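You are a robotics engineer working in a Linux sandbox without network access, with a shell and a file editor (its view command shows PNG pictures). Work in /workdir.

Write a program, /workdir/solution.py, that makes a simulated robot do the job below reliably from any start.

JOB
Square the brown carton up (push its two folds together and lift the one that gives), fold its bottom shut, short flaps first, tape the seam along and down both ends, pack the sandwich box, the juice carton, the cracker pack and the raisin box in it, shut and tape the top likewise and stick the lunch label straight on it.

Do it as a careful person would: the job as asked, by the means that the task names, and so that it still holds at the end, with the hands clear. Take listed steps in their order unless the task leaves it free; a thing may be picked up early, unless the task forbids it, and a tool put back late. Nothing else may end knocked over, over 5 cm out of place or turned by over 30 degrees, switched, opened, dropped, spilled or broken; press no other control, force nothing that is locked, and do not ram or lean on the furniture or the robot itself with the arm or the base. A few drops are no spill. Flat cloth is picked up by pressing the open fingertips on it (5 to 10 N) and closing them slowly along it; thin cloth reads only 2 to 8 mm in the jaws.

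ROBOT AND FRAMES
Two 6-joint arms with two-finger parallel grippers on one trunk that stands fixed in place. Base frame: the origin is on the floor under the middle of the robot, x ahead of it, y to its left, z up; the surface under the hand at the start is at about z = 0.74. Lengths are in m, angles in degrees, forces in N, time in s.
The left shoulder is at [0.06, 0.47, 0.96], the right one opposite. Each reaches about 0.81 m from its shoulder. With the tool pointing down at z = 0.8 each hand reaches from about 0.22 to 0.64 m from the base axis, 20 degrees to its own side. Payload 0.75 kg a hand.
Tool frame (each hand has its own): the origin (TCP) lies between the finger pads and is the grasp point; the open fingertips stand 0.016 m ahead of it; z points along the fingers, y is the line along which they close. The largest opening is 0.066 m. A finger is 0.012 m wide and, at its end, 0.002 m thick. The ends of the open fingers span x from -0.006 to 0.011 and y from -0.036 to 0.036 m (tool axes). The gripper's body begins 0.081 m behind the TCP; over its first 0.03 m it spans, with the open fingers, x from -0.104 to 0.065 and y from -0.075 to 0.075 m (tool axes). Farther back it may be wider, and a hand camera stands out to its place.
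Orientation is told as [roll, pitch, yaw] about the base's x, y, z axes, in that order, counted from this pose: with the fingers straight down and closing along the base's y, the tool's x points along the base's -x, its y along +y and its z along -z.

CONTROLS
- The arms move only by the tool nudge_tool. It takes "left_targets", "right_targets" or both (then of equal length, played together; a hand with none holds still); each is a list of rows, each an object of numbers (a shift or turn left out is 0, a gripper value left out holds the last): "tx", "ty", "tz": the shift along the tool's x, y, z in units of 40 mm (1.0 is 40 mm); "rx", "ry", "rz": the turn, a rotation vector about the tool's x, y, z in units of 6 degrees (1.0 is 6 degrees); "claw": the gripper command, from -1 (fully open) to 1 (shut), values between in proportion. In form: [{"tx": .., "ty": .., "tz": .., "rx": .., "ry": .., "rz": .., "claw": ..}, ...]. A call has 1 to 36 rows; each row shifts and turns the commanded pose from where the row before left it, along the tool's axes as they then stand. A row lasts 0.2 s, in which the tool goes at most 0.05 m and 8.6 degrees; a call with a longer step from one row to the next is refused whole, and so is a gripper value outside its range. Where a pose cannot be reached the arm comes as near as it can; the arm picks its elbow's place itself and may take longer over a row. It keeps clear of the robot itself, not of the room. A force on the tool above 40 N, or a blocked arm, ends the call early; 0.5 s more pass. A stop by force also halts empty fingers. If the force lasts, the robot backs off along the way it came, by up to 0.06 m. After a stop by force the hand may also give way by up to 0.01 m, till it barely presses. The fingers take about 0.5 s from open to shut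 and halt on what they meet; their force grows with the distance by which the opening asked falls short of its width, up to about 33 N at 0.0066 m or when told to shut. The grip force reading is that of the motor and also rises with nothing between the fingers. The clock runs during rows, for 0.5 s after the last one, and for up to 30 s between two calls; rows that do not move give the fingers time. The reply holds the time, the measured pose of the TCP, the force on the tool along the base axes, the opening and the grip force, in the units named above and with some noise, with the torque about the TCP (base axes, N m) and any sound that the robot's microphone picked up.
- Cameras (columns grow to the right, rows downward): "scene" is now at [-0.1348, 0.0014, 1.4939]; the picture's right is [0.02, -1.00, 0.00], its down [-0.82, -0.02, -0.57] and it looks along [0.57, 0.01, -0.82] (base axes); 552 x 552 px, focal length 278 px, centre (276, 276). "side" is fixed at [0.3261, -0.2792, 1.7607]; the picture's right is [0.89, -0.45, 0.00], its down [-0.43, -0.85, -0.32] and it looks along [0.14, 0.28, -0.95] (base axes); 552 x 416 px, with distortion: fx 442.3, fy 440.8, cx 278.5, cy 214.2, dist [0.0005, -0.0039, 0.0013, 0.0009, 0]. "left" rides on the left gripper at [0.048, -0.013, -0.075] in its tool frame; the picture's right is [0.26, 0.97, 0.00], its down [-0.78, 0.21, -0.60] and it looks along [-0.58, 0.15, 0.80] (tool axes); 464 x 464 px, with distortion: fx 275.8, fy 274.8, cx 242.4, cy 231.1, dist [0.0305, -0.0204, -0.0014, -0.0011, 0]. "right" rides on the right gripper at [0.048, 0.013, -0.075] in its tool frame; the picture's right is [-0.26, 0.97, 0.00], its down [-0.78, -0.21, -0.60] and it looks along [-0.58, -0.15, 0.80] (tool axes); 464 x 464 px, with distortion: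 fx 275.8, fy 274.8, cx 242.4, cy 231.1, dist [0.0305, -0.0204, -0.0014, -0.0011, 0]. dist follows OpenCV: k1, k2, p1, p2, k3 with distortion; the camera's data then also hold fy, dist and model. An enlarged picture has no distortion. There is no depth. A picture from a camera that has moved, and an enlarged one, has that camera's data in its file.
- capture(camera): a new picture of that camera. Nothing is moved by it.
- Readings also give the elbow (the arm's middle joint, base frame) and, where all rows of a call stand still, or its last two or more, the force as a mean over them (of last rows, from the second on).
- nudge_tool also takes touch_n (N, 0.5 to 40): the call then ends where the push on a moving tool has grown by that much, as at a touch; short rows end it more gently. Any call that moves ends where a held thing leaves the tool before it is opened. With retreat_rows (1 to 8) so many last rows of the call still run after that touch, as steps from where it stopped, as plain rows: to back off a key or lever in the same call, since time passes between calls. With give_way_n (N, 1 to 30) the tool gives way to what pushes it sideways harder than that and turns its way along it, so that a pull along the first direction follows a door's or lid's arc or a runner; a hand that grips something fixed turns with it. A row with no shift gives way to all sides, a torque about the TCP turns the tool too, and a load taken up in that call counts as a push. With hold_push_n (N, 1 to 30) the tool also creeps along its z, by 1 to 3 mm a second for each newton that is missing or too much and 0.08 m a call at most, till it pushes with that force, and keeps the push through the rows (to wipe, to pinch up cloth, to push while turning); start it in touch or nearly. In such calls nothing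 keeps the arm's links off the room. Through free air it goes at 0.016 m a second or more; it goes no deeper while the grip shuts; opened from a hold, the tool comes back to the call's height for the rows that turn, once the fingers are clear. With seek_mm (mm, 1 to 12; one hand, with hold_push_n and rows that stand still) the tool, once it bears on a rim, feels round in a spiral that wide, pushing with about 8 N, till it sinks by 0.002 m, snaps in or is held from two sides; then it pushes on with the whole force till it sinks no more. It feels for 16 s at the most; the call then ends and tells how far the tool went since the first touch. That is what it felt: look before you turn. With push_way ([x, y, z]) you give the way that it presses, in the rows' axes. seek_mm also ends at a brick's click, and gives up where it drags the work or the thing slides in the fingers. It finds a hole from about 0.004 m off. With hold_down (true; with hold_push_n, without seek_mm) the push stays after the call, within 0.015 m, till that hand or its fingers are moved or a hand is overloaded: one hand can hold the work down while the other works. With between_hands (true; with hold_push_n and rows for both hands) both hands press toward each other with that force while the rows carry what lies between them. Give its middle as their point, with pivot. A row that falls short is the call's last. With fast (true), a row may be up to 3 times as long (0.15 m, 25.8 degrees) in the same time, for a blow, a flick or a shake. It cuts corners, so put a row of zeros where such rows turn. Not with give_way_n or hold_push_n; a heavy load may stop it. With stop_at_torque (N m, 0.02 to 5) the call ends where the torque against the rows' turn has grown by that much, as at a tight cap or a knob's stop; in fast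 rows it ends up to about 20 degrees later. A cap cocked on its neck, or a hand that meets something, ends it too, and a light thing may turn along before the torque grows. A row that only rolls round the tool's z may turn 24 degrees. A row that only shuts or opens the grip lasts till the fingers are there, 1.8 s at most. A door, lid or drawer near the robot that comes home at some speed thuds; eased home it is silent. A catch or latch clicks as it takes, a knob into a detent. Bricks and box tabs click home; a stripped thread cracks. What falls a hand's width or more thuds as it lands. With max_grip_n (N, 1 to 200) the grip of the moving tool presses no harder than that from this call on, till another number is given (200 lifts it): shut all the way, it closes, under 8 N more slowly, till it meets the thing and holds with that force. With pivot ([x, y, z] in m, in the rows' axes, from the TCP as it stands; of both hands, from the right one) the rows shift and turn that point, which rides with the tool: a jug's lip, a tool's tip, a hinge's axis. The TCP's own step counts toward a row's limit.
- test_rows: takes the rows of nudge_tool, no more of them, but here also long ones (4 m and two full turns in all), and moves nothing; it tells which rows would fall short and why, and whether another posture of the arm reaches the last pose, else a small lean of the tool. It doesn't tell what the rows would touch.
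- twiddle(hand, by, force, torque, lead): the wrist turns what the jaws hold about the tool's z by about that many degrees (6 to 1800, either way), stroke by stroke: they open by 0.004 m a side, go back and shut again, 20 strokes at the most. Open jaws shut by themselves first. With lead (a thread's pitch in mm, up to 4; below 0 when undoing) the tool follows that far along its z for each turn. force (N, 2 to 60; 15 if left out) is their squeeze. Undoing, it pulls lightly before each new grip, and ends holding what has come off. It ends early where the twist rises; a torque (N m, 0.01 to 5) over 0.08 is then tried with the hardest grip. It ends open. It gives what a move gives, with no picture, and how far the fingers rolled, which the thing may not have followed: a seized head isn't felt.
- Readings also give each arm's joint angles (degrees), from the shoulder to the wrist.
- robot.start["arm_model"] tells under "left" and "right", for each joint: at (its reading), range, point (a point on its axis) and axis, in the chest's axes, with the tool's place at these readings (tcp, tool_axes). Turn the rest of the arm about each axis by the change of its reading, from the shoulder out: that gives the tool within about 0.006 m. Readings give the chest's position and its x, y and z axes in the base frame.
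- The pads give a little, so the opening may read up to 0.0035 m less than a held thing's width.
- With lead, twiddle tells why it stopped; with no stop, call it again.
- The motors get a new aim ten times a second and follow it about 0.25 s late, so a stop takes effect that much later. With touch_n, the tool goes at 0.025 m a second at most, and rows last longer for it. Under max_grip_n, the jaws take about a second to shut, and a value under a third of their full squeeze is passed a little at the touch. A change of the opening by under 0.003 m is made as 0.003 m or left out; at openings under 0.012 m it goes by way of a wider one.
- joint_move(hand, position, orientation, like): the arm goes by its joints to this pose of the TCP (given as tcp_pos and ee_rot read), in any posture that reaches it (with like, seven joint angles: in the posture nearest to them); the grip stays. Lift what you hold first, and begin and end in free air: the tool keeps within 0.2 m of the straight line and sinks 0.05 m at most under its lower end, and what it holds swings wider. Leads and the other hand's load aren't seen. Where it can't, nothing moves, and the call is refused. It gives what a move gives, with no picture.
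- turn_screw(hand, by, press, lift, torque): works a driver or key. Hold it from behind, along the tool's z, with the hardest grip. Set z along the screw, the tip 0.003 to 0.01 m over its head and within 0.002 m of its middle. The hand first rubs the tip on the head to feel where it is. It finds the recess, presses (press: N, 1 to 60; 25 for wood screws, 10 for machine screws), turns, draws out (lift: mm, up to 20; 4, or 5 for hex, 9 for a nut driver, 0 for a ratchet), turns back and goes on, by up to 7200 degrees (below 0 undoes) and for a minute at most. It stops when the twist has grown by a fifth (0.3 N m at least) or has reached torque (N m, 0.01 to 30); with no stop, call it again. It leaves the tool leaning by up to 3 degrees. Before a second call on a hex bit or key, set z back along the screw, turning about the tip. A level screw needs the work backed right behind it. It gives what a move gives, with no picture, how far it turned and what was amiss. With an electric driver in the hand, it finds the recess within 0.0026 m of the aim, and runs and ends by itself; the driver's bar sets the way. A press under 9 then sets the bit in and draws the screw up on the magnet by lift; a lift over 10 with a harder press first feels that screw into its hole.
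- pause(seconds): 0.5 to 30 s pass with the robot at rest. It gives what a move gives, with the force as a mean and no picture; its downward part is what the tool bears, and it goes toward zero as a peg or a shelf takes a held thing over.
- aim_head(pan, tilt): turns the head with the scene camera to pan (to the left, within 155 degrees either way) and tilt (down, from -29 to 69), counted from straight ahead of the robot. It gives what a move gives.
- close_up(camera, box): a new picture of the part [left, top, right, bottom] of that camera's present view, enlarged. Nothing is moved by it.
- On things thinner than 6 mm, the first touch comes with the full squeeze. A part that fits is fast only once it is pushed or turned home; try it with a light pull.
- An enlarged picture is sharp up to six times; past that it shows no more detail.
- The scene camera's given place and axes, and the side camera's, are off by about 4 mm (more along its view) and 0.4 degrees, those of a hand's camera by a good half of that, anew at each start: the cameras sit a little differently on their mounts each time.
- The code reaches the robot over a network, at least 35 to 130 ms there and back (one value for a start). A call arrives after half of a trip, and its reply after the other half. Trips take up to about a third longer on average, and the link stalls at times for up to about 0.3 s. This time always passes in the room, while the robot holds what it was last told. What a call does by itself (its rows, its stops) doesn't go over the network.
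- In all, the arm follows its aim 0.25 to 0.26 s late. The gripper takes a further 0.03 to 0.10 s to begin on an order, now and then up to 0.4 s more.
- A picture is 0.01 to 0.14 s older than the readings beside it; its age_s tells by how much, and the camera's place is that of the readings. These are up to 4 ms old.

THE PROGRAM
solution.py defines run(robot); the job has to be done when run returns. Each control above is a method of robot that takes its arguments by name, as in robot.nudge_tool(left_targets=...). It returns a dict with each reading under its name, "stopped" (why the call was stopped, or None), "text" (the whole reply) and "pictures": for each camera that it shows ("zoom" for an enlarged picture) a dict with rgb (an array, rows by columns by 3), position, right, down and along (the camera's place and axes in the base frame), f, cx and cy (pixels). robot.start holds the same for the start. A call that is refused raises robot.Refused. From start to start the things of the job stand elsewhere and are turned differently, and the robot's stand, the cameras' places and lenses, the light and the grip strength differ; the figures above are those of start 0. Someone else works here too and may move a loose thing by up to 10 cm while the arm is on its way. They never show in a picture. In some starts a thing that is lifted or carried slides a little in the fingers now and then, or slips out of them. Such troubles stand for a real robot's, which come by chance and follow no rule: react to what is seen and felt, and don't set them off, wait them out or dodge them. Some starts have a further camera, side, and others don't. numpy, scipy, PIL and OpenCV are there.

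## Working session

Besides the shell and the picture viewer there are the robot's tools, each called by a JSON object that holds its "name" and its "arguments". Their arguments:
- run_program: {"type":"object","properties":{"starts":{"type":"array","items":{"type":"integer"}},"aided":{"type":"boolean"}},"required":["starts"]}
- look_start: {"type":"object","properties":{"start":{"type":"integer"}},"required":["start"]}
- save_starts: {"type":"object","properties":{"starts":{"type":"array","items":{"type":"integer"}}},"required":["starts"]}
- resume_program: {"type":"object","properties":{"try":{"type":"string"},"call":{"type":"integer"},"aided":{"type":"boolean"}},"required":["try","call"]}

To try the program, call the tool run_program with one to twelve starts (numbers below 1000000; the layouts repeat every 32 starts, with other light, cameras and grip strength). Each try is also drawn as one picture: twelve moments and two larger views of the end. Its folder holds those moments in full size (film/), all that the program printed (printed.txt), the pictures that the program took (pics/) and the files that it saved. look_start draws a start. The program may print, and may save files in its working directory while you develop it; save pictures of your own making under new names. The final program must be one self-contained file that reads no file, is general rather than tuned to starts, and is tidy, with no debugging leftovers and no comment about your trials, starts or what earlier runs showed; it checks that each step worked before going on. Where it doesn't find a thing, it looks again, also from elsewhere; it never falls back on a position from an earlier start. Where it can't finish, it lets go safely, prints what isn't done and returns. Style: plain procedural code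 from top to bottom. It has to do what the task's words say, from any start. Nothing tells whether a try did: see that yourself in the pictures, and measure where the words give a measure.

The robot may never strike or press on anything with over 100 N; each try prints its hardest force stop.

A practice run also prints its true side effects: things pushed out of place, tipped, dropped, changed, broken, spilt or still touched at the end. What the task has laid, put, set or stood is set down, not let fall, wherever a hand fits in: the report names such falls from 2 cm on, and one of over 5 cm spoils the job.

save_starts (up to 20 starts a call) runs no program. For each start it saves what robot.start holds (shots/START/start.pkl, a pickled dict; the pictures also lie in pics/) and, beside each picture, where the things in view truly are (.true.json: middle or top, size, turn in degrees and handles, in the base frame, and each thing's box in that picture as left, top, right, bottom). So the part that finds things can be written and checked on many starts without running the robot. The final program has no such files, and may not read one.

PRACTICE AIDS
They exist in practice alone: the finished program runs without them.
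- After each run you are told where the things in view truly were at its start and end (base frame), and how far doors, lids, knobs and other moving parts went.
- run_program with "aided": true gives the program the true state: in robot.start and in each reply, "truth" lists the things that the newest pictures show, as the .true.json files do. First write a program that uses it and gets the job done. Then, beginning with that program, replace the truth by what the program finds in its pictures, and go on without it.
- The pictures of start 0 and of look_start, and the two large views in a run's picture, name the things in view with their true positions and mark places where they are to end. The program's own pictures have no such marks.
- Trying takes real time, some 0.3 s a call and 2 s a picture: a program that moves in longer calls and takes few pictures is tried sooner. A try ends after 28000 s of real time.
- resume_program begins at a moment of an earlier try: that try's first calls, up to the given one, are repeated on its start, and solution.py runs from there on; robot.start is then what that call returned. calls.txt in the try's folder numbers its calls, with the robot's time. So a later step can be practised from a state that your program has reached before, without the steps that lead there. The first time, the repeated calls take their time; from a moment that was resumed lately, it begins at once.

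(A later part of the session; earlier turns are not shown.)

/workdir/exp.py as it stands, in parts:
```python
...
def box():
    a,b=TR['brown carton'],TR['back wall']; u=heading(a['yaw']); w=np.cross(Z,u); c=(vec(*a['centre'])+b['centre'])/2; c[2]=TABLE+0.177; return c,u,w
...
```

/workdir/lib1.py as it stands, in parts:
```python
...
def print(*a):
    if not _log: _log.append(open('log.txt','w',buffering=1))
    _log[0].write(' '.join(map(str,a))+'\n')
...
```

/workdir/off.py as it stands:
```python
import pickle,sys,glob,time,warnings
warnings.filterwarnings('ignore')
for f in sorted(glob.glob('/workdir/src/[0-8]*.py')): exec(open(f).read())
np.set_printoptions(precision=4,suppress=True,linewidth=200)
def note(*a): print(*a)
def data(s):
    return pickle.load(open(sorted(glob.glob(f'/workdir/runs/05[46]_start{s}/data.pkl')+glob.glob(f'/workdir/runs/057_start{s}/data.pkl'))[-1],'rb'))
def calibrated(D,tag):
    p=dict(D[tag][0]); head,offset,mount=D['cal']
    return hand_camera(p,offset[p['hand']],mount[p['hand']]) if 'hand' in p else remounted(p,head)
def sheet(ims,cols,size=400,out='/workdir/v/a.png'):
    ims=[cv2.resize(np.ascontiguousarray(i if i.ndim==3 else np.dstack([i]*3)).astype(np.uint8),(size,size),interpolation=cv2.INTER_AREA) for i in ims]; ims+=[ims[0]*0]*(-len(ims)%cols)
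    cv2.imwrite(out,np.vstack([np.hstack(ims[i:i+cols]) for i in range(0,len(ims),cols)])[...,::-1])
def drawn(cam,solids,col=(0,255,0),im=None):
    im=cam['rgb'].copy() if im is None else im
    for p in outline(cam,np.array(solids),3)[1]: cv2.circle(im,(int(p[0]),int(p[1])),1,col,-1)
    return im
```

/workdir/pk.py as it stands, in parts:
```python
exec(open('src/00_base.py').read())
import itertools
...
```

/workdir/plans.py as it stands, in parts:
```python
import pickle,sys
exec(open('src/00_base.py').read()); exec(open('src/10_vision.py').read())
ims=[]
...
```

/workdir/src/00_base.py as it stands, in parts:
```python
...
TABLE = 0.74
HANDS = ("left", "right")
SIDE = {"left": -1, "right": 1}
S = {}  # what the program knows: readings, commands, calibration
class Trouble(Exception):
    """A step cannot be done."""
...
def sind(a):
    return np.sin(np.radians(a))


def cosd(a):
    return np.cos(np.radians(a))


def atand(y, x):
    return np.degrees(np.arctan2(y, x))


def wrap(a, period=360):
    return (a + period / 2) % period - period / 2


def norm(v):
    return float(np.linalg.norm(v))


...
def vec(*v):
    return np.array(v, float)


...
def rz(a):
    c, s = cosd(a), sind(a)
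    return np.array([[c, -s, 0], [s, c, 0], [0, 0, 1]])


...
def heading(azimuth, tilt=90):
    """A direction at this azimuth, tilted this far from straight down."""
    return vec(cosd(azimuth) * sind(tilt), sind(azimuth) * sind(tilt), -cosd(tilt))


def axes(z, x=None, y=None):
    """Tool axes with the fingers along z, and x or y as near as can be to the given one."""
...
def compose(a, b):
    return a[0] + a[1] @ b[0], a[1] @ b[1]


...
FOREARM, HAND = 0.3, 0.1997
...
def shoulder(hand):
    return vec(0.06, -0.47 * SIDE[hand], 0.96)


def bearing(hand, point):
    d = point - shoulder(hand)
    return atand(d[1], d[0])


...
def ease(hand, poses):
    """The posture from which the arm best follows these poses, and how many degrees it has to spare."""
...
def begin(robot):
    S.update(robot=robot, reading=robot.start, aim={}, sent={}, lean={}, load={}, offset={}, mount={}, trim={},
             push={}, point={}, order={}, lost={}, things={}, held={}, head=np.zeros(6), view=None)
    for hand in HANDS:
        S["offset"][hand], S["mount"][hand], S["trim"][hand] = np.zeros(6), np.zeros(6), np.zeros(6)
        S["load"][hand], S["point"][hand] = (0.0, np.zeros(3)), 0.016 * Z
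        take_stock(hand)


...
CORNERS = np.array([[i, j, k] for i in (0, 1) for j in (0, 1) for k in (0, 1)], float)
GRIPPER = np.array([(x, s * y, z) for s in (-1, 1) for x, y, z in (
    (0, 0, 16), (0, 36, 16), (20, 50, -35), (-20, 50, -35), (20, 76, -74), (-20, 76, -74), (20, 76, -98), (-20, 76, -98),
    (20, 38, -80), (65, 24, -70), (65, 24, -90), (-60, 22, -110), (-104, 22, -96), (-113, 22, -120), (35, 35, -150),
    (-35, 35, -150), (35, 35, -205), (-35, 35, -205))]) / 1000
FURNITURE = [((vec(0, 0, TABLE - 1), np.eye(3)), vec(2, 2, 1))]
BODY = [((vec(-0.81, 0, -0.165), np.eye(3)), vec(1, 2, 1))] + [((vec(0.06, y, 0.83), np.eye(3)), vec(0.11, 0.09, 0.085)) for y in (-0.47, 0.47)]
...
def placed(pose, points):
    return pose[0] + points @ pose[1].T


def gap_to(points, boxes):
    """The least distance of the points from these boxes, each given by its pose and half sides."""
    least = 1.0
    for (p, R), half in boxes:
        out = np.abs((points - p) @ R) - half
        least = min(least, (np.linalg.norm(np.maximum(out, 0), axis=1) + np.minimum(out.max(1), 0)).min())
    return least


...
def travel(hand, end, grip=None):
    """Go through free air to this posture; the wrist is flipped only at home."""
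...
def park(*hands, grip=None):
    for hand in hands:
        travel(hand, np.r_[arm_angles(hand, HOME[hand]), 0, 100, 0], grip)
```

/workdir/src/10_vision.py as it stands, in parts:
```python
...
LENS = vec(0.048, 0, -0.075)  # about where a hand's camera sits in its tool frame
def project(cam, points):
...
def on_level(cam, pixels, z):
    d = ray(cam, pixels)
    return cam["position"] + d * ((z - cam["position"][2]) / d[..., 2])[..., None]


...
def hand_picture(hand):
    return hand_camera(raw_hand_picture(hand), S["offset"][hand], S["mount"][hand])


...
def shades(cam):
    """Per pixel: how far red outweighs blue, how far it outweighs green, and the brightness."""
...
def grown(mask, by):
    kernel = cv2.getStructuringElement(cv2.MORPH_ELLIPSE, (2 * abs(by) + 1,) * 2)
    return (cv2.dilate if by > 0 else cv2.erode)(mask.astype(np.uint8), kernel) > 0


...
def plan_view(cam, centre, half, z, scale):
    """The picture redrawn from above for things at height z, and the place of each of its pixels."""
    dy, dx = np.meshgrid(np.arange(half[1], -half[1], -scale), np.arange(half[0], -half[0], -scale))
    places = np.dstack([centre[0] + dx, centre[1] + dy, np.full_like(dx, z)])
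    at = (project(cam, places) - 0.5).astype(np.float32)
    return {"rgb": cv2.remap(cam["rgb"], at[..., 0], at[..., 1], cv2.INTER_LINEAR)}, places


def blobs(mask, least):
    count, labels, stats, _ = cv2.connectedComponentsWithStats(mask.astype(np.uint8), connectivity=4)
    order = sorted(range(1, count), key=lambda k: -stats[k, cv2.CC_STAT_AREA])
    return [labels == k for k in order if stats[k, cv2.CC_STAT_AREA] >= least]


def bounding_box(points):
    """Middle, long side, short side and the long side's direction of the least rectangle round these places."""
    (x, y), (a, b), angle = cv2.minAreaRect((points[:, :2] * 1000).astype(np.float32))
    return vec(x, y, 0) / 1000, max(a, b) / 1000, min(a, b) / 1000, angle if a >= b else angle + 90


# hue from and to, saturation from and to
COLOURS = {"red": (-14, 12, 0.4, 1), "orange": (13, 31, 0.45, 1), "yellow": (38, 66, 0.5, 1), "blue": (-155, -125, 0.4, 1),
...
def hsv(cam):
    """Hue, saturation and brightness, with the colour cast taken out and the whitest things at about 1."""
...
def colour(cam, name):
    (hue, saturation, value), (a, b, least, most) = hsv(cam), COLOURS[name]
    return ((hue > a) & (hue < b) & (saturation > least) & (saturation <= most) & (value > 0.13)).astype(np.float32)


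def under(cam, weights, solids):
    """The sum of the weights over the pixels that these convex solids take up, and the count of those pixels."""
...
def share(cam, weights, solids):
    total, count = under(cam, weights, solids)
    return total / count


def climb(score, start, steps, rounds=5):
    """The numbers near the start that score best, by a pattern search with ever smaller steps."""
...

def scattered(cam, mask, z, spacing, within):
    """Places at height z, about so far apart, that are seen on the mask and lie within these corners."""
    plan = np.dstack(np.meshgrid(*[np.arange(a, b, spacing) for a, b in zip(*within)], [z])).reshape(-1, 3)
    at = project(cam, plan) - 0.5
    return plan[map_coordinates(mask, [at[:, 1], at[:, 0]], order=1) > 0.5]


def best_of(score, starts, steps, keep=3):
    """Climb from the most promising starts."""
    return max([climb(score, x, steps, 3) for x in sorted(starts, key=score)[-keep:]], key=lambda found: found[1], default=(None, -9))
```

```bash
cd /workdir && python3 - <<'E'
s=open('src/00_base.py').read()
a=s.index('GRIPPER = np.array('); b=s.index('FURNITURE =')
s=s[:a]+'''GRIPPER = np.vstack([np.linspace(a, b, 4) * (1, s, 1) for s in (-1, 1) for a, b in (
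    ((0, 0, 16), (20, 20, -50)), ((0, 36, 16), (20, 55, -50)), ((0, 36, 16), (-20, 55, -50)), ((20, 76, -74), (20, 10, -74)),
    ((-20, 76, -74), (-20, 10, -74)), ((20, 76, -98), (-20, 76, -98)), ((65, 24, -70), (65, 24, -90)),
    ((-50, 22, -110), (-104, 22, -96)), ((-113, 22, -120), (-60, 22, -137)), ((35, 35, -110), (35, 35, -205)),
    ((-35, 35, -110), (-35, 35, -205)))]) / 1000
'''+s[b:]
s=s.replace('''def gap_to(points, boxes):''','''def lattice(low, high):
    """Points all over a box."""
    return np.stack(np.meshgrid(*[np.linspace(a, b, int((b - a) / 0.03) + 2) for a, b in zip(low, high)]), -1).reshape(-1, 3)


def mark(name, pose, low, high):
    """Note a box, given in the axes of this pose, that the arms have to keep clear of."""
    S["things"][name] = (compose(pose, (np.add(low, high) / 2, np.eye(3))), np.subtract(high, low) / 2)


def gap_to(points, boxes):''')
s=s.replace("things={}, held={},","things={}, at={}, held={},")
s+='''


def lack(room, wanted):
    return max(0.0, wanted - room) ** 2 * 1e4


def crowding(points, wanted=0.02):
    """A penalty for points that come near the robot's body or a thing other than the carton."""
    return lack(gap_to(points, BODY + [box for name, box in S["things"].items() if name != "carton"]), wanted)


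def strain(hand, poses):
    """A penalty for poses at the limits of the arm, or with little room round the hand."""
    stretch = max(norm(p - HAND * R[:, 2] - shoulder(hand)) for p, R in poses)
    points = np.vstack([placed(pose, GRIPPER) for pose in poses])
    return lack(0.54 - stretch, 0.015) + lack(ease(hand, poses)[1] / 1000, 0.005) + crowding(points)
'''
open('src/00_base.py','w').write(s)

s=open('src/10_vision.py').read()
s+='''

def views_of(hand, point, radius):
    """Pictures of what lies round this point: from the head, and then from a hand above it."""
    yield head_picture(point, radius)
    park(*HANDS)
    yield head_picture(point, radius)
    for azimuth, tilt in ((0, 15), (-40, 35), (40, 35)):
        way = heading(bearing(hand, point) + azimuth, tilt)
        R = axes(way, x=-Z) @ axes(vec(-0.58, -0.15 * SIDE[hand], 0.8), x=X).T
        q = ease(hand, [(point - 0.42 * way - R @ LENS, R)])[0]
        if q is not None:
            travel(hand, q)
            yield hand_picture(hand)


def seek(name, find, hand, point, radius):
    for cam in views_of(hand, point, radius):
        found = find(cam)
        if found is not None:
            return found
    raise Trouble(f"the {name} is not to be seen")
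'''
s=s.replace('''def scattered(cam, mask, z, spacing, within):
    """Places at height z, about so far apart, that are seen on the mask and lie within these corners."""
    plan = np.dstack(np.meshgrid(*[np.arange(a, b, spacing) for a, b in zip(*within)], [z])).reshape(-1, 3)
    at = project(cam, plan) - 0.5
    return plan[map_coordinates(mask, [at[:, 1], at[:, 0]], order=1) > 0.5]
''','''def scattered(cam, mask, near, radius, spacing):
    """Places round this one and level with it, so far apart, that are seen on the mask."""
    offsets = np.arange(-radius, radius + 1e-6, spacing)
    plan = near + np.stack(np.meshgrid(offsets, offsets, [0]), -1).reshape(-1, 3)
    at = project(cam, plan) - 0.5
    return plan[(map_coordinates(mask, [at[:, 1], at[:, 0]], order=1) > 0.5) & (np.linalg.norm(plan - near, axis=1) <= radius)]
''')
open('src/10_vision.py','w').write(s)
E
cat > src/30_things.py <<'E'


# --------------------------------------------------------- the loose things

def block(centre, sides):
    return (centre + (CORNERS - 0.5) * sides)[None]


def drum(x, y, radius, low, high):
    return np.array([[(x + radius * cosd(a), y + radius * sind(a), z) for a in range(0, 360, 18) for z in (low, high)]])


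def lying(x, z):
    """The pose of a thing from its place and yaw on the table."""
    return vec(x[0], x[1], z), rz(x[2])


def numbers_of(pose):
    return vec(pose[0][0], pose[0][1], atand(pose[1][1, 0], pose[1][0, 0]))


PACKS = {"sandwich box": ("yellow", vec(0.125, 0.052, 0.04)), "juice carton": ("orange", vec(0.118, 0.047, 0.038)),
         "cracker pack": ("blue", vec(0.1, 0.045, 0.028)), "raisin box": ("red", vec(0.062, 0.042, 0.022))}
TRAY_TOP, GUN_LEVEL, LABEL_LEVEL = TABLE + 0.004, TABLE + 0.029, TABLE + 0.075
LEFT_SIDE, RIGHT_SIDE = vec(0.42, 0.33, TABLE), vec(0.43, -0.33, TABLE)
ROLLER, ROLLER_RADIUS = vec(0.141, -0.047, 0), 0.012
HANDLE = block(vec(-0.093, -0.017, 0), (0.128, 0.02, 0.03))
ROLL, HUB = drum(0.033, 0.0105, 0.054, -0.023, 0.025), drum(0.033, 0.0105, 0.037, 0.024, 0.025)
LABEL, LABEL_BAND = block(0 * X, (0.114, 0.076, 0)), block(0.045 * X, (0.024, 0.076, 0))


def settle(cam, parts, pose, steps=(0.004, 0.004, 2)):
    """The pose on the table, near this one, at which the solids of all parts best cover their weights."""
    def score(x):
        return sum(under(cam, weights, placed(lying(x, pose[0][2]), solids))[0] for weights, solids in parts)

    return lying(climb(score, numbers_of(pose), steps)[0], pose[0][2])


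def stands_out(cam, mask, pose, solid, margin):
    """How much more of the mask lies on the solid than on and round it."""
    wider = solid + np.sign(solid - solid.mean(1)) * (margin, margin, 0)
    return share(cam, mask, placed(pose, solid)) - share(cam, mask, placed(pose, wider))


def pack_parts(cam, name):
    own = colour(cam, PACKS[name][0])
    return [(own - 0.3 * (1 - own) * (hsv(cam)[2] > 0.2), block(0 * X, PACKS[name][1]))]


def find_pack(cam, name, near, radius):
    own, sides = colour(cam, PACKS[name][0]), PACKS[name][1]
    near = vec(near[0], near[1], TRAY_TOP + sides[2] / 2)
    for patch in blobs(grown(own, 1), 300):
        if bounding_box(on_level(cam, np.argwhere(patch)[::5, ::-1], near[2]))[1] > 0.21:
            own[patch] = 0
    starts = [vec(p[0], p[1], yaw) for p in scattered(cam, own, near, radius, 0.014) for yaw in range(0, 180, 30)]
    x, score = best_of(lambda x: stands_out(cam, own, lying(x, near[2]), block(0 * X, sides), 0.018), starts, (0.008, 0.008, 8))
    return settle(cam, pack_parts(cam, name), lying(x, near[2])) if score > 0.15 else None


def note_pack(name, pose):
    S["at"][name] = pose
    mark(name, pose, -PACKS[name][1] / 2, PACKS[name][1] / 2)


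def look_for_packs():
    """Find the one blue thing, and then the other packs and the tray beside it."""
    blue = seek("cracker pack", lambda cam: find_pack(cam, "cracker pack", LEFT_SIDE, 0.36), "left", LEFT_SIDE, 0.34)[0]
    for name in PACKS:
        note_pack(name, seek(name, lambda cam: find_pack(cam, name, blue, 0.18), "left", blue, 0.24))
    a, b = S["at"]["sandwich box"][0], S["at"]["raisin box"][0]
    mark("tray", lying([*(a + b)[:2] / 2, atand(*(a - b)[1::-1])], TABLE), (-0.148, -0.085, 0), (0.152, 0.085, 0.01))


def gun_parts(cam):
    red, tape = colour(cam, "red"), colour(cam, "tape")
    return [(2 * red - 1, HANDLE), (red - 0.5, HUB), (np.maximum(red, tape) - 0.5, ROLL)]


def find_gun(cam):
    red, tape = colour(cam, "red"), colour(cam, "tape")

    def score(x):
        pose = lying(x, GUN_LEVEL)
        return stands_out(cam, red, pose, HANDLE, 0.02) + share(cam, red, placed(pose, HUB)) / 2 + share(cam, tape, placed(pose, ROLL))

    handles = scattered(cam, red, vec(0.35, -0.28, GUN_LEVEL), 0.3, 0.016)
    x, best = best_of(score, [vec(*(p - rz(yaw) @ HANDLE[0].mean(0))[:2], yaw) for p in handles for yaw in range(-150, -20, 15)], (0.008, 0.008, 4))
    return settle(cam, gun_parts(cam), lying(x, GUN_LEVEL)) if best > 1.15 else None


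def note_gun(pose):
    S["at"]["gun"] = pose
    mark("gun", pose, (-0.03, -0.06, -0.029), (0.154, 0.065, 0.029))
    mark("gun handle", pose, (-0.157, -0.027, -0.029), (-0.03, -0.007, 0.015))


def look_for_gun():
    near = seek("tape gun", find_gun, "right", RIGHT_SIDE, 0.33)
    cam = head_picture(near[0], 0.18)
    note_gun(settle(cam, gun_parts(cam), near))


def label_parts(cam):
    green = colour(cam, "green")
    return [(np.maximum(green, hsv(cam)[2] > 0.68) - 0.5, LABEL), (green - 0.5, LABEL_BAND)]


def find_label(cam, near, radius, yaws=range(-75, 76, 15)):
    """The label lying level with this place; its x runs from the white end to the green one."""
    parts, bands = label_parts(cam), scattered(cam, colour(cam, "green"), near, radius, 0.01)
    starts = [vec(*(p - 0.045 * heading(yaw))[:2], yaw) for p in bands for yaw in yaws]
    x, score = best_of(lambda x: sum(share(cam, weights, placed(lying(x, near[2]), solid)) for weights, solid in parts), starts, (0.006, 0.006, 6))
    return settle(cam, parts, lying(x, near[2])) if score > 0.45 else None


def look_for_feeder():
    near = seek("label", lambda cam: find_label(cam, vec(0.53, -0.3, LABEL_LEVEL), 0.3), "right", RIGHT_SIDE, 0.33)
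    cam = head_picture(near[0], 0.11)
    S["at"]["label"] = settle(cam, label_parts(cam), near)
    mark("feeder", S["at"]["label"], (-0.057, -0.06, -0.075), (0.086, 0.06, 0.001))


def look_for_table_edge():
    """Find where the bright table top begins in front of the robot, and keep the work off its back."""
    plan, places = plan_view(head_picture(vec(0.3, 0, TABLE), 0.45), vec(0.3, 0), (0.14, 0.4), TABLE, 0.003)
    light = shades(plan)[2]
    bright = (light > 0.8 * np.percentile(light[:15], 85)).mean(1) > 0.1
    S["edge"] = places[np.argmin(np.r_[bright[:-1], False]), 0, 0]
    mark("back", (vec(max(0.6, S["edge"] + 0.38), 0, TABLE), np.eye(3)), (0, -0.2, 0), (0.3, 0.25, 0.27))


def survey():
    look_for_table_edge()
    look_for_packs()
    look_for_gun()
    look_for_feeder()
E
cat > t1.py <<'E'
exec(open('off.py').read())
SS=[0,1,34,3,4,5,6,7,8,9,10,11,12,14]
def err(p,t,off=0,per=180): return 'None' if p is None else '%4.1f %4.1f %4.1f'%(*((p[0]-t['centre'])[:2]*1000),wrap(numbers_of(p)[2]-t['yaw']-off,per))
for s in SS:
    D=data(s); T=D['label'][1]; t0=time.time(); c=calibrated(D,'left'); S.update(things={},at={})
    blue=find_pack(c,'cracker pack',LEFT_SIDE,0.36)[0]; c=calibrated(D,'tray'); o=[]; o2=[]
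    for n in PACKS:
        f=find_pack(c,n,blue,0.18); o.append(err(f,T[n]))
        if n+' 3' in D and f: h=calibrated(D,n+' 3'); o2.append(err(settle(h,pack_parts(h,n),f),T[n]))
    c=calibrated(D,'right'); g=find_gun(c); l=find_label(c,vec(0.53,-0.3,LABEL_LEVEL),0.3)
    c=calibrated(D,'gun'); g=settle(c,gun_parts(c),g); c=calibrated(D,'label'); l=settle(c,label_parts(c),l)
    head_picture=lambda *a: calibrated(D,'all'); look_for_table_edge()
    print(s,' | '.join(o),'G',err(g,T['red tape gun'],0,360),'L',err(l,T['lunch label'],90,360),'edge %.3f'%S['edge'],'%.1f'%(time.time()-t0))
    hg=hl='-'
    if 'gun 8' in D: h=calibrated(D,'gun 3'); hg=err(settle(h,gun_parts(h),g),T['red tape gun'],0,360)
    if 'label 5' in D: h=calibrated(D,'label 5'); hl=err(settle(h,label_parts(h),l),T['lunch label'],90,360)
    print(' h',' | '.join(o2),'G',hg,'L',hl)
E
python3 t1.py
```

```text
0  2.5  1.5 -1.0 |  2.5  2.0 -0.4 |  1.0  2.3  0.2 |  1.8  2.8  1.0 G  4.7 -9.2  0.9 L  8.3 -4.2  0.5 edge 0.242 0.9
 h -4.0  0.8  1.0 | -3.0  0.8  1.0 | -3.5  0.5  0.6 | -1.7  1.8 -0.1 G  0.5 -8.9  0.6 L  1.8 -6.2 -0.2
1 None |  7.8 -0.5 -0.5 |  7.0 -1.5 -0.6 |  6.5 -1.7 -1.4 G -2.2 -6.0 -0.4 L  1.5 -4.0 -1.1 edge 0.218 0.9
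 h  4.5 -3.5 -0.5 |  1.5 -1.5 -0.1 |  2.5 -1.7 -0.5 G -3.0 -7.7 -0.6 L -2.5 -4.0 -0.6
34  9.3 -1.7 -0.6 | None |  7.3 -1.5 -0.4 |  5.5 -2.5  1.0 G -0.3 -6.2  0.0 L  1.3 -2.9 -0.9 edge 0.224 0.8
 h  2.3  0.0 -0.8 | 17.3 -26.7 21.1 | -0.5  0.3 -0.2 G  1.2 -5.2 -0.2 L  0.5 -2.1 -0.4
3  0.5  1.5  4.9 |  1.3  0.8  1.5 |  1.3  0.3  0.9 |  1.3  1.5  0.5 G  3.3 -5.5  0.4 L  6.0 -1.5  0.8 edge 0.221 1.0
 h  3.0 -2.5  0.1 | -2.0  0.8  0.2 |  0.5  0.3  0.4 | -1.0  1.3  0.8 G -0.7 -6.0 -0.4 L  6.0 -1.5 -0.2Traceback (most recent call last):
  File "/workdir/t1.py", line 6, in <module>
    blue=find_pack(c,'cracker pack',LEFT_SIDE,0.36)[0]; c=calibrated(D,'tray'); o=[]; o2=[]
         ~~~~~~~~~~~~~~~~~~~~~~~~~~~~~~~~~~~~~~~~~~^^^
TypeError: 'NoneType' object is not subscriptable
```

```bash
cd /workdir && cat > t2.py <<'E'
exec(open('off.py').read())
ims=[]
for s,tag in ((1,'tray'),(34,'tray'),(4,'left')):
    D=data(s); c=calibrated(D,tag); im=np.zeros_like(c['rgb'])
    for k,col in (('yellow',(255,255,0)),('orange',(255,128,0)),('blue',(0,0,255)),('red',(255,0,0))): im[colour(c,k)>0]=col
    ims+=[c['rgb'],im]
sheet(ims[::2]+ims[1::2],3,450)
E
python3 t2.py
```

```text
(no output)
```

View /workdir/v/a.png

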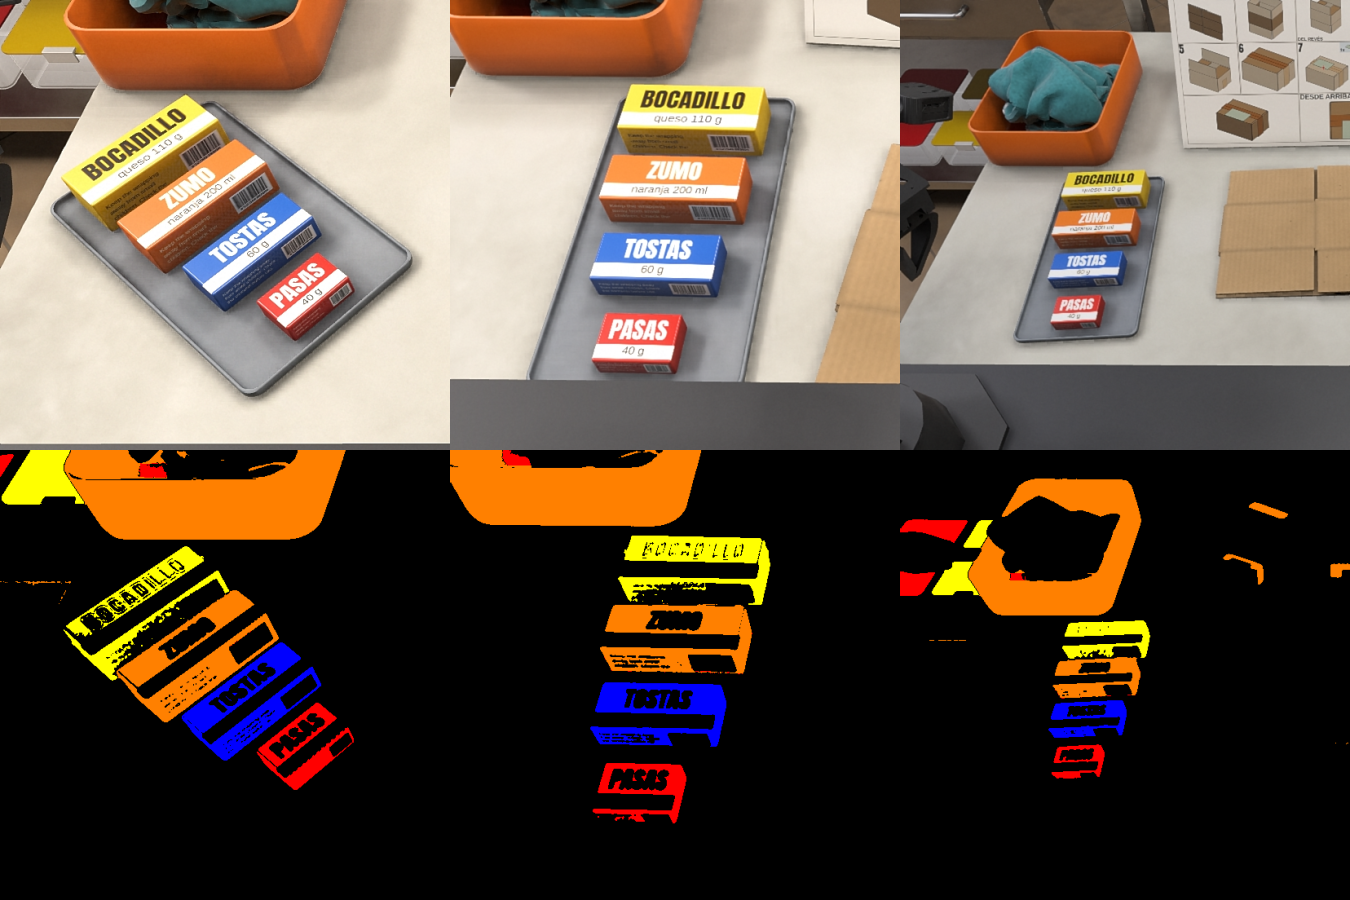

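```bash
cd /workdir && python3 - <<'E'
s=open('src/30_things.py').read()
s=s.replace('''    starts = [vec(p[0], p[1], yaw) for p in scattered(cam, own, near, radius, 0.014)''','''    stripe = int(min(0.012 * cam["f"] / norm(near - cam["position"]), 20))
    own = grown(grown(own, stripe), -stripe).astype(np.float32)
    starts = [vec(p[0], p[1], yaw) for p in scattered(cam, own, near, radius, 0.014)''')
s=s.replace("if score > 0.15 else None","if score > 0.25 else None")
s=s.replace("    return settle(cam, pack_parts(cam, name), lying(x, near[2])) if","    S['sc']=score\n    return settle(cam, pack_parts(cam, name), lying(x, near[2])) if")
open('src/30_things.py','w').write(s)
E
sed -i "s/o.append(err(f,T\[n\]))/o.append(err(f,T[n])+' %.2f'%S['sc'])/" t1.py; python3 t1.py; sed -i "/S\['sc'\]=score/d" src/30_things.py
```

```text
0  3.0  1.5 -0.8 0.47 |  2.5  2.0 -0.4 0.51 |  1.0  2.0  0.0 0.53 |  0.0  2.0  1.5 0.56 G  4.7 -9.2  0.9 L  8.3 -4.2  0.5 edge 0.242 0.9
 h -4.5  1.5  0.2 | -3.0  0.8  1.0 | -3.2  0.5  1.0 | -2.0  2.0 -0.1 G  0.5 -8.9  0.6 L  1.8 -6.2 -0.2
1 10.0  1.3  1.9 0.31 |  6.5 -0.7  0.4 0.44 |  7.0 -1.7 -1.2 0.49 |  5.5 -0.7 -0.5 0.56 G -2.2 -6.0 -0.4 L  1.5 -4.0 -1.1 edge 0.218 1.0
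 h 10.5  3.3 10.4 |  1.0 -0.7 -0.6 |  2.3 -2.0 -0.2 |  2.5 -1.7 -0.5 G -3.0 -7.7 -0.6 L -2.5 -4.0 -0.6
34  9.3 -1.7 -0.6 0.35 |  7.3 -2.7  1.0 0.45 |  7.3 -1.5 -0.4 0.47 |  5.5 -2.5  1.0 0.52 G -0.3 -6.2  0.0 L  1.3 -2.9 -0.9 edge 0.224 1.0
 h  2.3  0.0 -0.8 | 11.8 -1.0 13.9 | 17.3 -26.7 21.1 | -0.5  0.3 -0.2 G  1.2 -5.2 -0.2 L  0.5 -2.1 -0.4
3  0.5  1.5  4.9 0.35 |  1.3  0.8  1.5 0.45 |  1.3  0.3  0.9 0.50 |  1.3  1.5  0.5 0.56 G  3.3 -5.5  0.4 L  6.0 -1.5  0.8 edge 0.221 1.1
 h  3.0 -2.5  0.1 | -2.0  0.8  0.2 |  0.5  0.3  0.4 | -1.0  1.3  0.8 G -0.7 -6.0 -0.4 L  6.0 -1.5 -0.2
4 11.5  2.8 -2.9 0.35 |  9.5  2.0 -2.0 0.44 | 10.0  2.0 -0.8 0.48 | 10.0  2.0 -1.5 0.52 G  4.4 -0.5  0.5 L  6.5  2.8 -0.4 edge 0.227 1.0
 h  3.5  6.8 -0.1 |  4.8  5.8 -0.6 | 17.5 -4.5 14.9 |  6.0 -1.0 -0.1 G -1.1 -4.0 -0.2 L  0.0 -2.7 -0.2
5  2.3 -0.5  0.0 0.37 |  2.0 -0.2 -0.6 0.45 |  1.0 -0.2 -2.2 0.47 |  2.0  0.3  0.5 0.53 G -6.2 -3.2 -0.1 L -5.0  0.1 -0.5 edge 0.218 0.9
 h -3.7  1.5 -1.0 | -4.0  2.3 -1.1 | 13.0 -20.7 19.8 | -2.0 -1.7 -0.9 G -7.0 -7.0 -0.2 L -3.0  3.4 -0.4
6  7.5  2.3 -0.4 0.47 |  7.8  3.0  1.1 0.47 |  8.8  2.5  0.6 0.48 |  8.0  4.3  2.4 0.52 G  3.2 -7.7 -0.1 L  7.0 -3.4 -0.4 edge 0.296 0.9
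 h  2.5 -0.7 -1.1 |  1.5 -1.0 -1.1 |  3.0 -1.2 -1.1 |  3.5 -0.7 -1.4 G  2.0 -6.7 -0.2 L  5.0 -2.4  0.4
7  1.3 -3.0  0.4 0.41 |  2.0 -2.0  1.0 0.44 |  2.3 -2.0  1.5 0.47 |  2.8 -1.7  3.0 0.53 G -6.2 -7.2 -0.1 L -3.2 -4.7 -0.5 edge 0.215 0.9
 h -2.2 -5.5 -0.9 | -0.5 -4.0 -1.2 |  0.3 -4.7 -0.9 | -0.2 -4.7 -0.4 G -8.5 -6.5 -0.4 L -7.2 -7.7 -0.8
8  9.8  0.5 -2.0 0.32 |  7.8 -0.2  0.2 0.44 |  6.8 -0.2  0.0 0.49 |  6.5  0.5 -1.0 0.53 G  4.7 -4.9 -0.1 L  5.3 -0.1 -0.1 edge 0.248 0.9
 h  1.8  2.3  0.8 |  2.0  2.3  0.6 |  2.0  2.3  0.6 |  0.3  3.0  0.5 G  5.2 -17.7 -1.1 L  9.5  3.6  0.9
9 -2.0 -3.2  2.1 0.32 | -3.0 -4.2  2.5 0.41 | -3.0 -3.7  4.0 0.45 | -3.2 -4.2  5.0 0.50 G -3.5 -9.0  0.5 L -2.0 -3.6  0.1 edge 0.239 0.9
 h -6.7 -3.7 -0.5 | -3.5 -4.0 -0.2 | -5.0 -3.7 -0.1 | -5.5 -4.0  0.6 G -4.5 -23.7  0.4 L -3.5  1.1  0.9
10  5.3  8.8  5.0 0.28 |  8.5  4.8  1.0 0.43 |  9.3  4.3  0.8 0.48 |  8.8  3.5  1.5 0.55 G  3.0 -3.0  0.5 L  7.0  1.6  0.0 edge 0.350 0.9
 h  4.8  0.8 13.5 |  3.3  3.8 -0.5 |  2.3  3.0 -0.2 G  2.0 -16.7 -0.5 L 12.0  3.6 -0.5
11  8.0 -2.0 -1.0 0.36 |  6.5 -2.2  0.1 0.45 |  5.0 -2.0  0.9 0.47 |  7.0 -0.7 -0.8 0.51 G  2.0 -7.0 -0.2 L  4.0 -3.0 -0.2 edge 0.224 0.9
 h  0.3  0.3 -0.1 | 19.0 -4.7  4.9 |  4.0 -3.5 -0.1 |  4.0 -2.7 -0.8 G  0.8 -5.2 -0.8 L  4.3 -3.0 -0.2
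12 None 0.10 |  5.5  1.8 -0.2 0.43 |  6.5  1.3  0.0 0.50 |  5.0 -0.2 -2.0 0.52 G  4.0 -7.0  0.0 L  7.3 -3.4 -0.1 edge 0.221 0.9
 h  1.5  1.8  0.0 |  1.5  1.5 -0.1 |  0.8  3.8 -0.2 G  3.3 -19.5 -1.0 L  9.3  2.9 -0.1
14  9.5  2.0  0.2 0.49 | 10.5  3.0  1.2 0.48 | 10.0  4.0  2.5 0.49 | 10.8  5.0  3.8 0.54 G  2.8 -8.2 -0.2 L  7.8 -4.2 -0.1 edge 0.224 0.9
 h  2.0  2.0  0.4 | 10.0 -1.5  0.5 |  5.8 -2.0 -0.4 |  3.0  2.0 -1.2 G  4.5 -4.0 -0.9 L  8.3 -2.2 -0.5
```

```bash
cd /workdir && cat > t2.py <<'E'
exec(open('off.py').read())
ims=[];ms=[]
for s,tag,n in ((12,'tray','sandwich box'),(1,0,'sandwich box'),(34,0,'cracker pack'),(11,0,'juice carton')):
    D=data(s); c=calibrated(D,tag or n+' 3'); t=D['label'][1][n]; P=(vec(*t['centre']),rz(t['yaw'])); parts=pack_parts(c,n)
    ims.append(drawn(c,placed(settle(c,parts,P),parts[0][1]),(255,0,255),drawn(c,placed(P,parts[0][1])))); ms.append((parts[0][0]+0.3)*190)
sheet(ims+ms,4,380)
E
python3 t2.py
```

```text
(no output)
```

View /workdir/v/a.png

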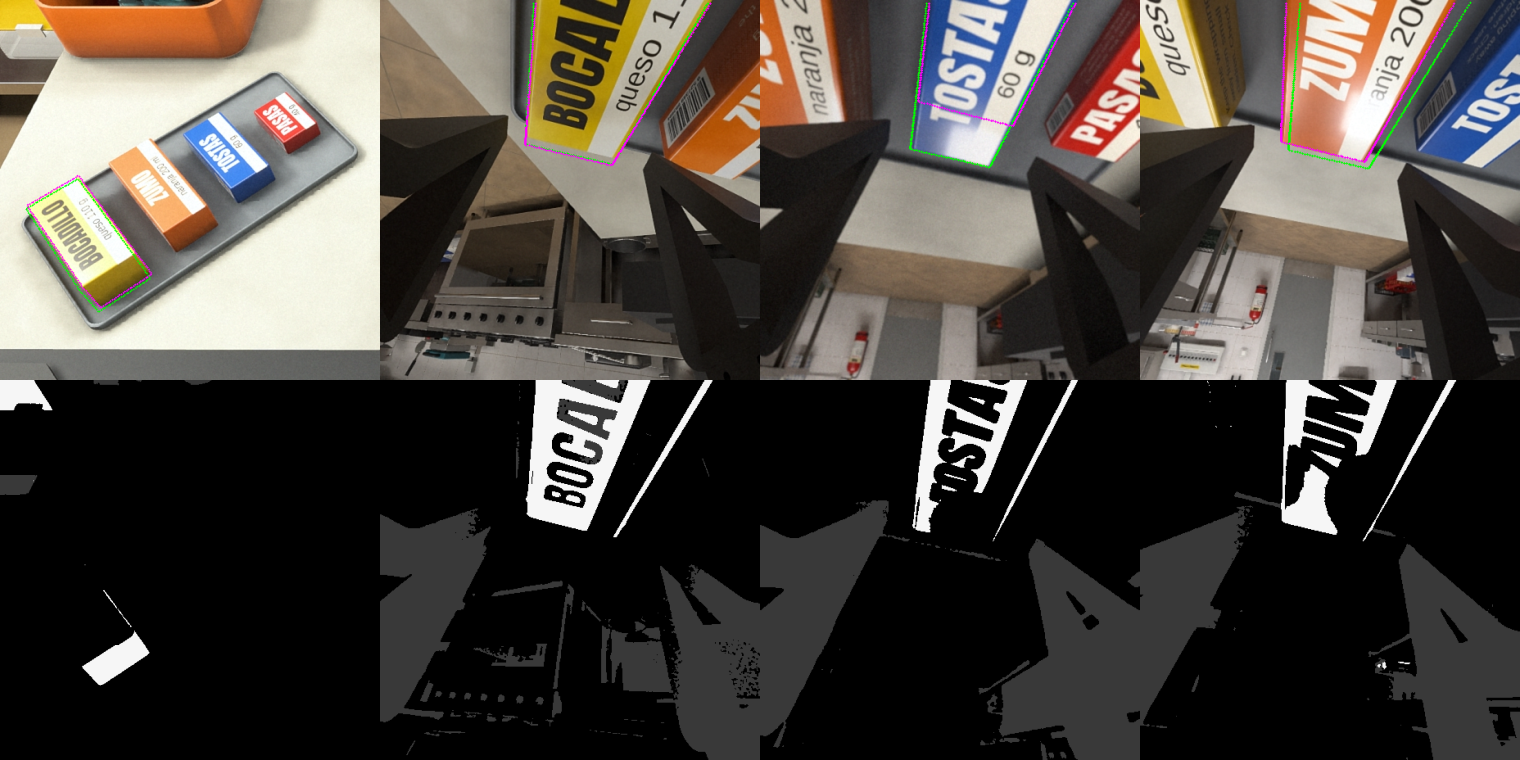

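```bash
cd /workdir && python3 - <<'E'
s=open('src/10_vision.py').read()
a=s.index('# hue from and to'); b=s.index('def hsv')
s=s[:a]+'''# least and greatest hue, least saturation
COLOURS = {"red": (-16, 11, 0.28), "orange": (12, 28, 0.33), "yellow": (43, 70, 0.22), "blue": (-155, -125, 0.27),
           "green": (105, 160, 0.25), "tape": (20, 40, 0.56), "card": (22, 46, 0.2)}


'''+s[b:]
s=s.replace("(a, b, least, most) =","(a, b, least) =").replace(" & (saturation <= most)","")
open('src/10_vision.py','w').write(s)
s=open('src/30_things.py').read()
a=s.index('def pack_parts'); b=s.index('def note_pack')
s=s[:a]+'''def pack_mask(cam, name, near):
    """The patches of a pack's colour and of about its size, their white stripes and letters filled in."""
    mask = np.zeros(cam["rgb"].shape[:2], bool)
    for patch in blobs(colour(cam, PACKS[name][0]), 30):
        if bounding_box(on_level(cam, np.argwhere(patch)[::3, ::-1], near[2]))[1] < 0.21:
            mask |= patch
    stripe = int(min(0.012 * cam["f"] / norm(near - cam["position"]), 35))
    return grown(grown(mask, stripe), -stripe).astype(np.float32)


def find_pack(cam, name, near, radius):
    solid = block(0 * X, PACKS[name][1])
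    near = vec(near[0], near[1], TRAY_TOP + PACKS[name][1][2] / 2)
    own = pack_mask(cam, name, near)
    starts = [vec(p[0], p[1], yaw) for p in scattered(cam, own, near, radius, 0.014) for yaw in range(0, 180, 30)]
    x, score = best_of(lambda x: stands_out(cam, own, lying(x, near[2]), solid, 0.018), starts, (0.008, 0.008, 8))
    S['sc']=score
    return settle(cam, [(own - 0.3, solid)], lying(x, near[2])) if score > 0.25 else None


'''+s[b:]
open('src/30_things.py','w').write(s)
E
sed -i "s/settle(h,pack_parts(h,n),f)/settle(h,[(pack_mask(h,n,f[0])-0.3,block(0*X,PACKS[n][1]))],f)/" t1.py;  python3 t1.py; sed -i "/S\['sc'\]=score/d" src/30_things.py
```

```text
0  2.0  1.5 -0.1 0.47 |  0.5  1.5  0.0 0.52 |  1.0  2.5  0.1 0.55 |  0.8  3.3  2.4 0.57 G  4.5 -9.2  0.5 L  8.3 -4.2  0.5 edge 0.242 1.0
 h -3.5  1.0  0.5 | -3.0  0.8  1.0 |  0.8  2.3  0.4 | -3.0  1.3 -0.5 G -0.0 -8.9  0.1 L  1.8 -6.2 -0.2
1 None 0.25 |  7.0 -0.2 -0.9 0.44 |  6.8 -1.5 -0.5 0.50 |  6.0 -1.2  0.4 0.57 G -2.2 -6.2 -0.5 L  1.5 -4.0 -1.1 edge 0.218 1.1
 h  5.0 -4.0 -0.8 |  2.0 -1.7 -0.6 |  2.0 -1.7 -0.9 G -3.0 -7.5 -0.6 L -2.5 -4.0 -0.6
34 11.5 -1.2 -0.5 0.30 |  7.8 -1.7 -0.6 0.46 |  6.3 -1.5  0.1 0.50 |  7.3 -1.0  0.2 0.55 G -0.3 -6.4 -0.2 L  1.3 -2.9 -0.9 edge 0.224 1.1
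 h  2.5 -1.2 -1.0 | -1.0 -0.2 -0.2 | -1.0 -0.5 -0.5 | -0.2 -0.7 -0.8 G  1.2 -5.4 -0.2 L  0.5 -2.1 -0.4
3  3.0  5.3  0.1 0.26 |  0.5  0.5  1.5 0.45 |  1.3  0.0  0.9 0.51 |  1.3  0.5  1.8 0.57 G  3.3 -5.5  0.4 L  6.0 -1.5  0.8 edge 0.221 1.2
 h -4.0  1.3 -0.1 | -1.5  0.5  0.0 |  1.0  0.0  0.2 |  0.3  0.3  0.0 G -0.2 -5.7  0.1 L  6.0 -1.5 -0.2
4 15.0  3.0 -4.5 0.28 | 10.5  2.0 -1.1 0.44 |  9.0  1.8 -1.0 0.50 |  9.8  1.8 -0.9 0.54 G  3.9 -0.5  0.1 L  6.5  2.8 -0.4 edge 0.227 1.1
 h  4.0  6.0  0.0 |  4.8  6.3 -0.2 |  5.8 -1.2 -0.4 |  6.3 -2.5 -0.6 G -1.1 -4.2 -0.4 L  0.0 -2.7 -0.2
5  6.0  0.0 -1.5 0.29 |  2.0 -0.2 -0.6 0.46 |  1.0  0.3 -0.6 0.51 |  0.5 -0.5  0.0 0.55 G -6.5 -3.2 -0.4 L -5.0  0.1 -0.5 edge 0.218 1.0
 h -3.5  0.8 -1.5 | -3.7  1.3 -1.1 | -2.5 -1.7 -1.8 | -2.0 -2.2 -2.2 G -6.7 -7.0 -0.1 L -3.0  3.4 -0.4
6  8.0  2.0 -0.2 0.49 |  7.8  2.5  0.0 0.48 |  8.3  2.5  0.0 0.51 |  7.5  4.0  1.2 0.55 G  3.2 -7.7 -0.5 L  7.0 -3.4 -0.4 edge 0.296 1.0
 h  3.5 -0.7 -1.0 |  1.8 -1.0 -1.1 |  3.8 -1.0 -1.0 |  3.0 -0.5 -1.0 G  2.0 -6.9 -0.4 L  5.0 -2.4  0.4
7  1.0 -3.0  0.2 0.46 |  2.0 -1.5  1.1 0.46 |  2.5 -2.5  0.0 0.50 |  3.0 -2.0  1.0 0.54 G -6.0 -7.5  0.0 L -3.2 -4.7 -0.5 edge 0.215 1.0
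 h -1.5 -5.5 -1.9 | -0.5 -4.0 -1.2 |  0.8 -4.7 -1.0 | -0.5 -5.0 -1.0 G -8.7 -6.7 -0.4 L -7.2 -7.7 -0.8
8 16.3  1.0 -0.8 0.27 |  7.5 -0.2  0.5 0.44 |  6.3  0.0  0.0 0.50 |  5.8  0.8  2.0 0.54 G  4.7 -5.4 -0.1 L  5.3 -0.1 -0.1 edge 0.248 1.0
 h  2.3  1.8 -0.1 |  2.0  1.8  0.5 |  2.3  1.8  0.1 |  0.3  2.8  0.0 G  5.0 -6.4 -0.1 L  9.5  3.6  0.9
9 -2.5 -3.5  1.4 0.43 | -2.2 -4.0  2.0 0.46 | -3.0 -4.7  1.2 0.47 | -3.5 -5.0  1.5 0.53 G -3.7 -9.0  0.2 L -2.0 -3.6  0.1 edge 0.239 1.0
 h -5.5 -4.0 -0.9 | -4.7 -4.0 -0.5 | -4.5 -3.7 -0.6 | -7.5 -4.0  0.5 G -5.2 -9.5  0.2 L -3.5  1.1  0.9
10  7.8  7.5  2.6 0.38 |  9.0  6.0  1.5 0.45 |  8.8  4.0  0.5 0.51 |  8.8  3.8  1.0 0.57 G  3.0 -2.7  0.2 L  7.0  1.6  0.0 edge 0.350 0.9
 h  3.8  4.5 -0.9 |  4.0  4.0  0.0 |  2.3  3.0 -0.8 G  2.5 -4.7  0.0 L 12.0  3.6 -0.5
11 12.0 -2.0 -2.8 0.29 |  6.5 -2.5  0.0 0.46 |  5.0 -2.0  0.9 0.51 |  6.0 -1.5  0.2 0.54 G  1.8 -6.5 -0.5 L  4.0 -3.0 -0.2 edge 0.224 1.0
 h  0.5 -1.0 -0.4 |  4.0 -5.0 -0.2 |  3.5 -3.0 -0.4 |  4.0 -3.5 -0.6 G  0.3 -5.2 -1.1 L  4.3 -3.0 -0.2
12 None 0.18 |  4.0  0.8  0.9 0.46 |  5.8  1.3  1.0 0.52 |  5.8  0.8  0.8 0.56 G  3.8 -7.7 -0.2 L  7.3 -3.4 -0.1 edge 0.221 1.0
 h  1.5  1.8  0.1 |  1.5  1.3  0.0 |  0.5  3.8  0.1 G  5.0 -5.5 -0.2 L  9.3  2.9 -0.1
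14 10.5  1.5  0.2 0.50 | 10.5  2.5  0.5 0.48 | 10.5  3.3  0.2 0.52 | 10.3  4.5  2.5 0.56 G  2.8 -8.0 -0.4 L  7.8 -4.2 -0.1 edge 0.224 1.0
 h  1.0  1.5  0.0 |  9.3 -1.7  0.2 |  7.8 -1.7 -0.1 |  2.8  2.3 -0.5 G  4.0 -4.5 -1.2 L  8.3 -2.2 -0.5
```

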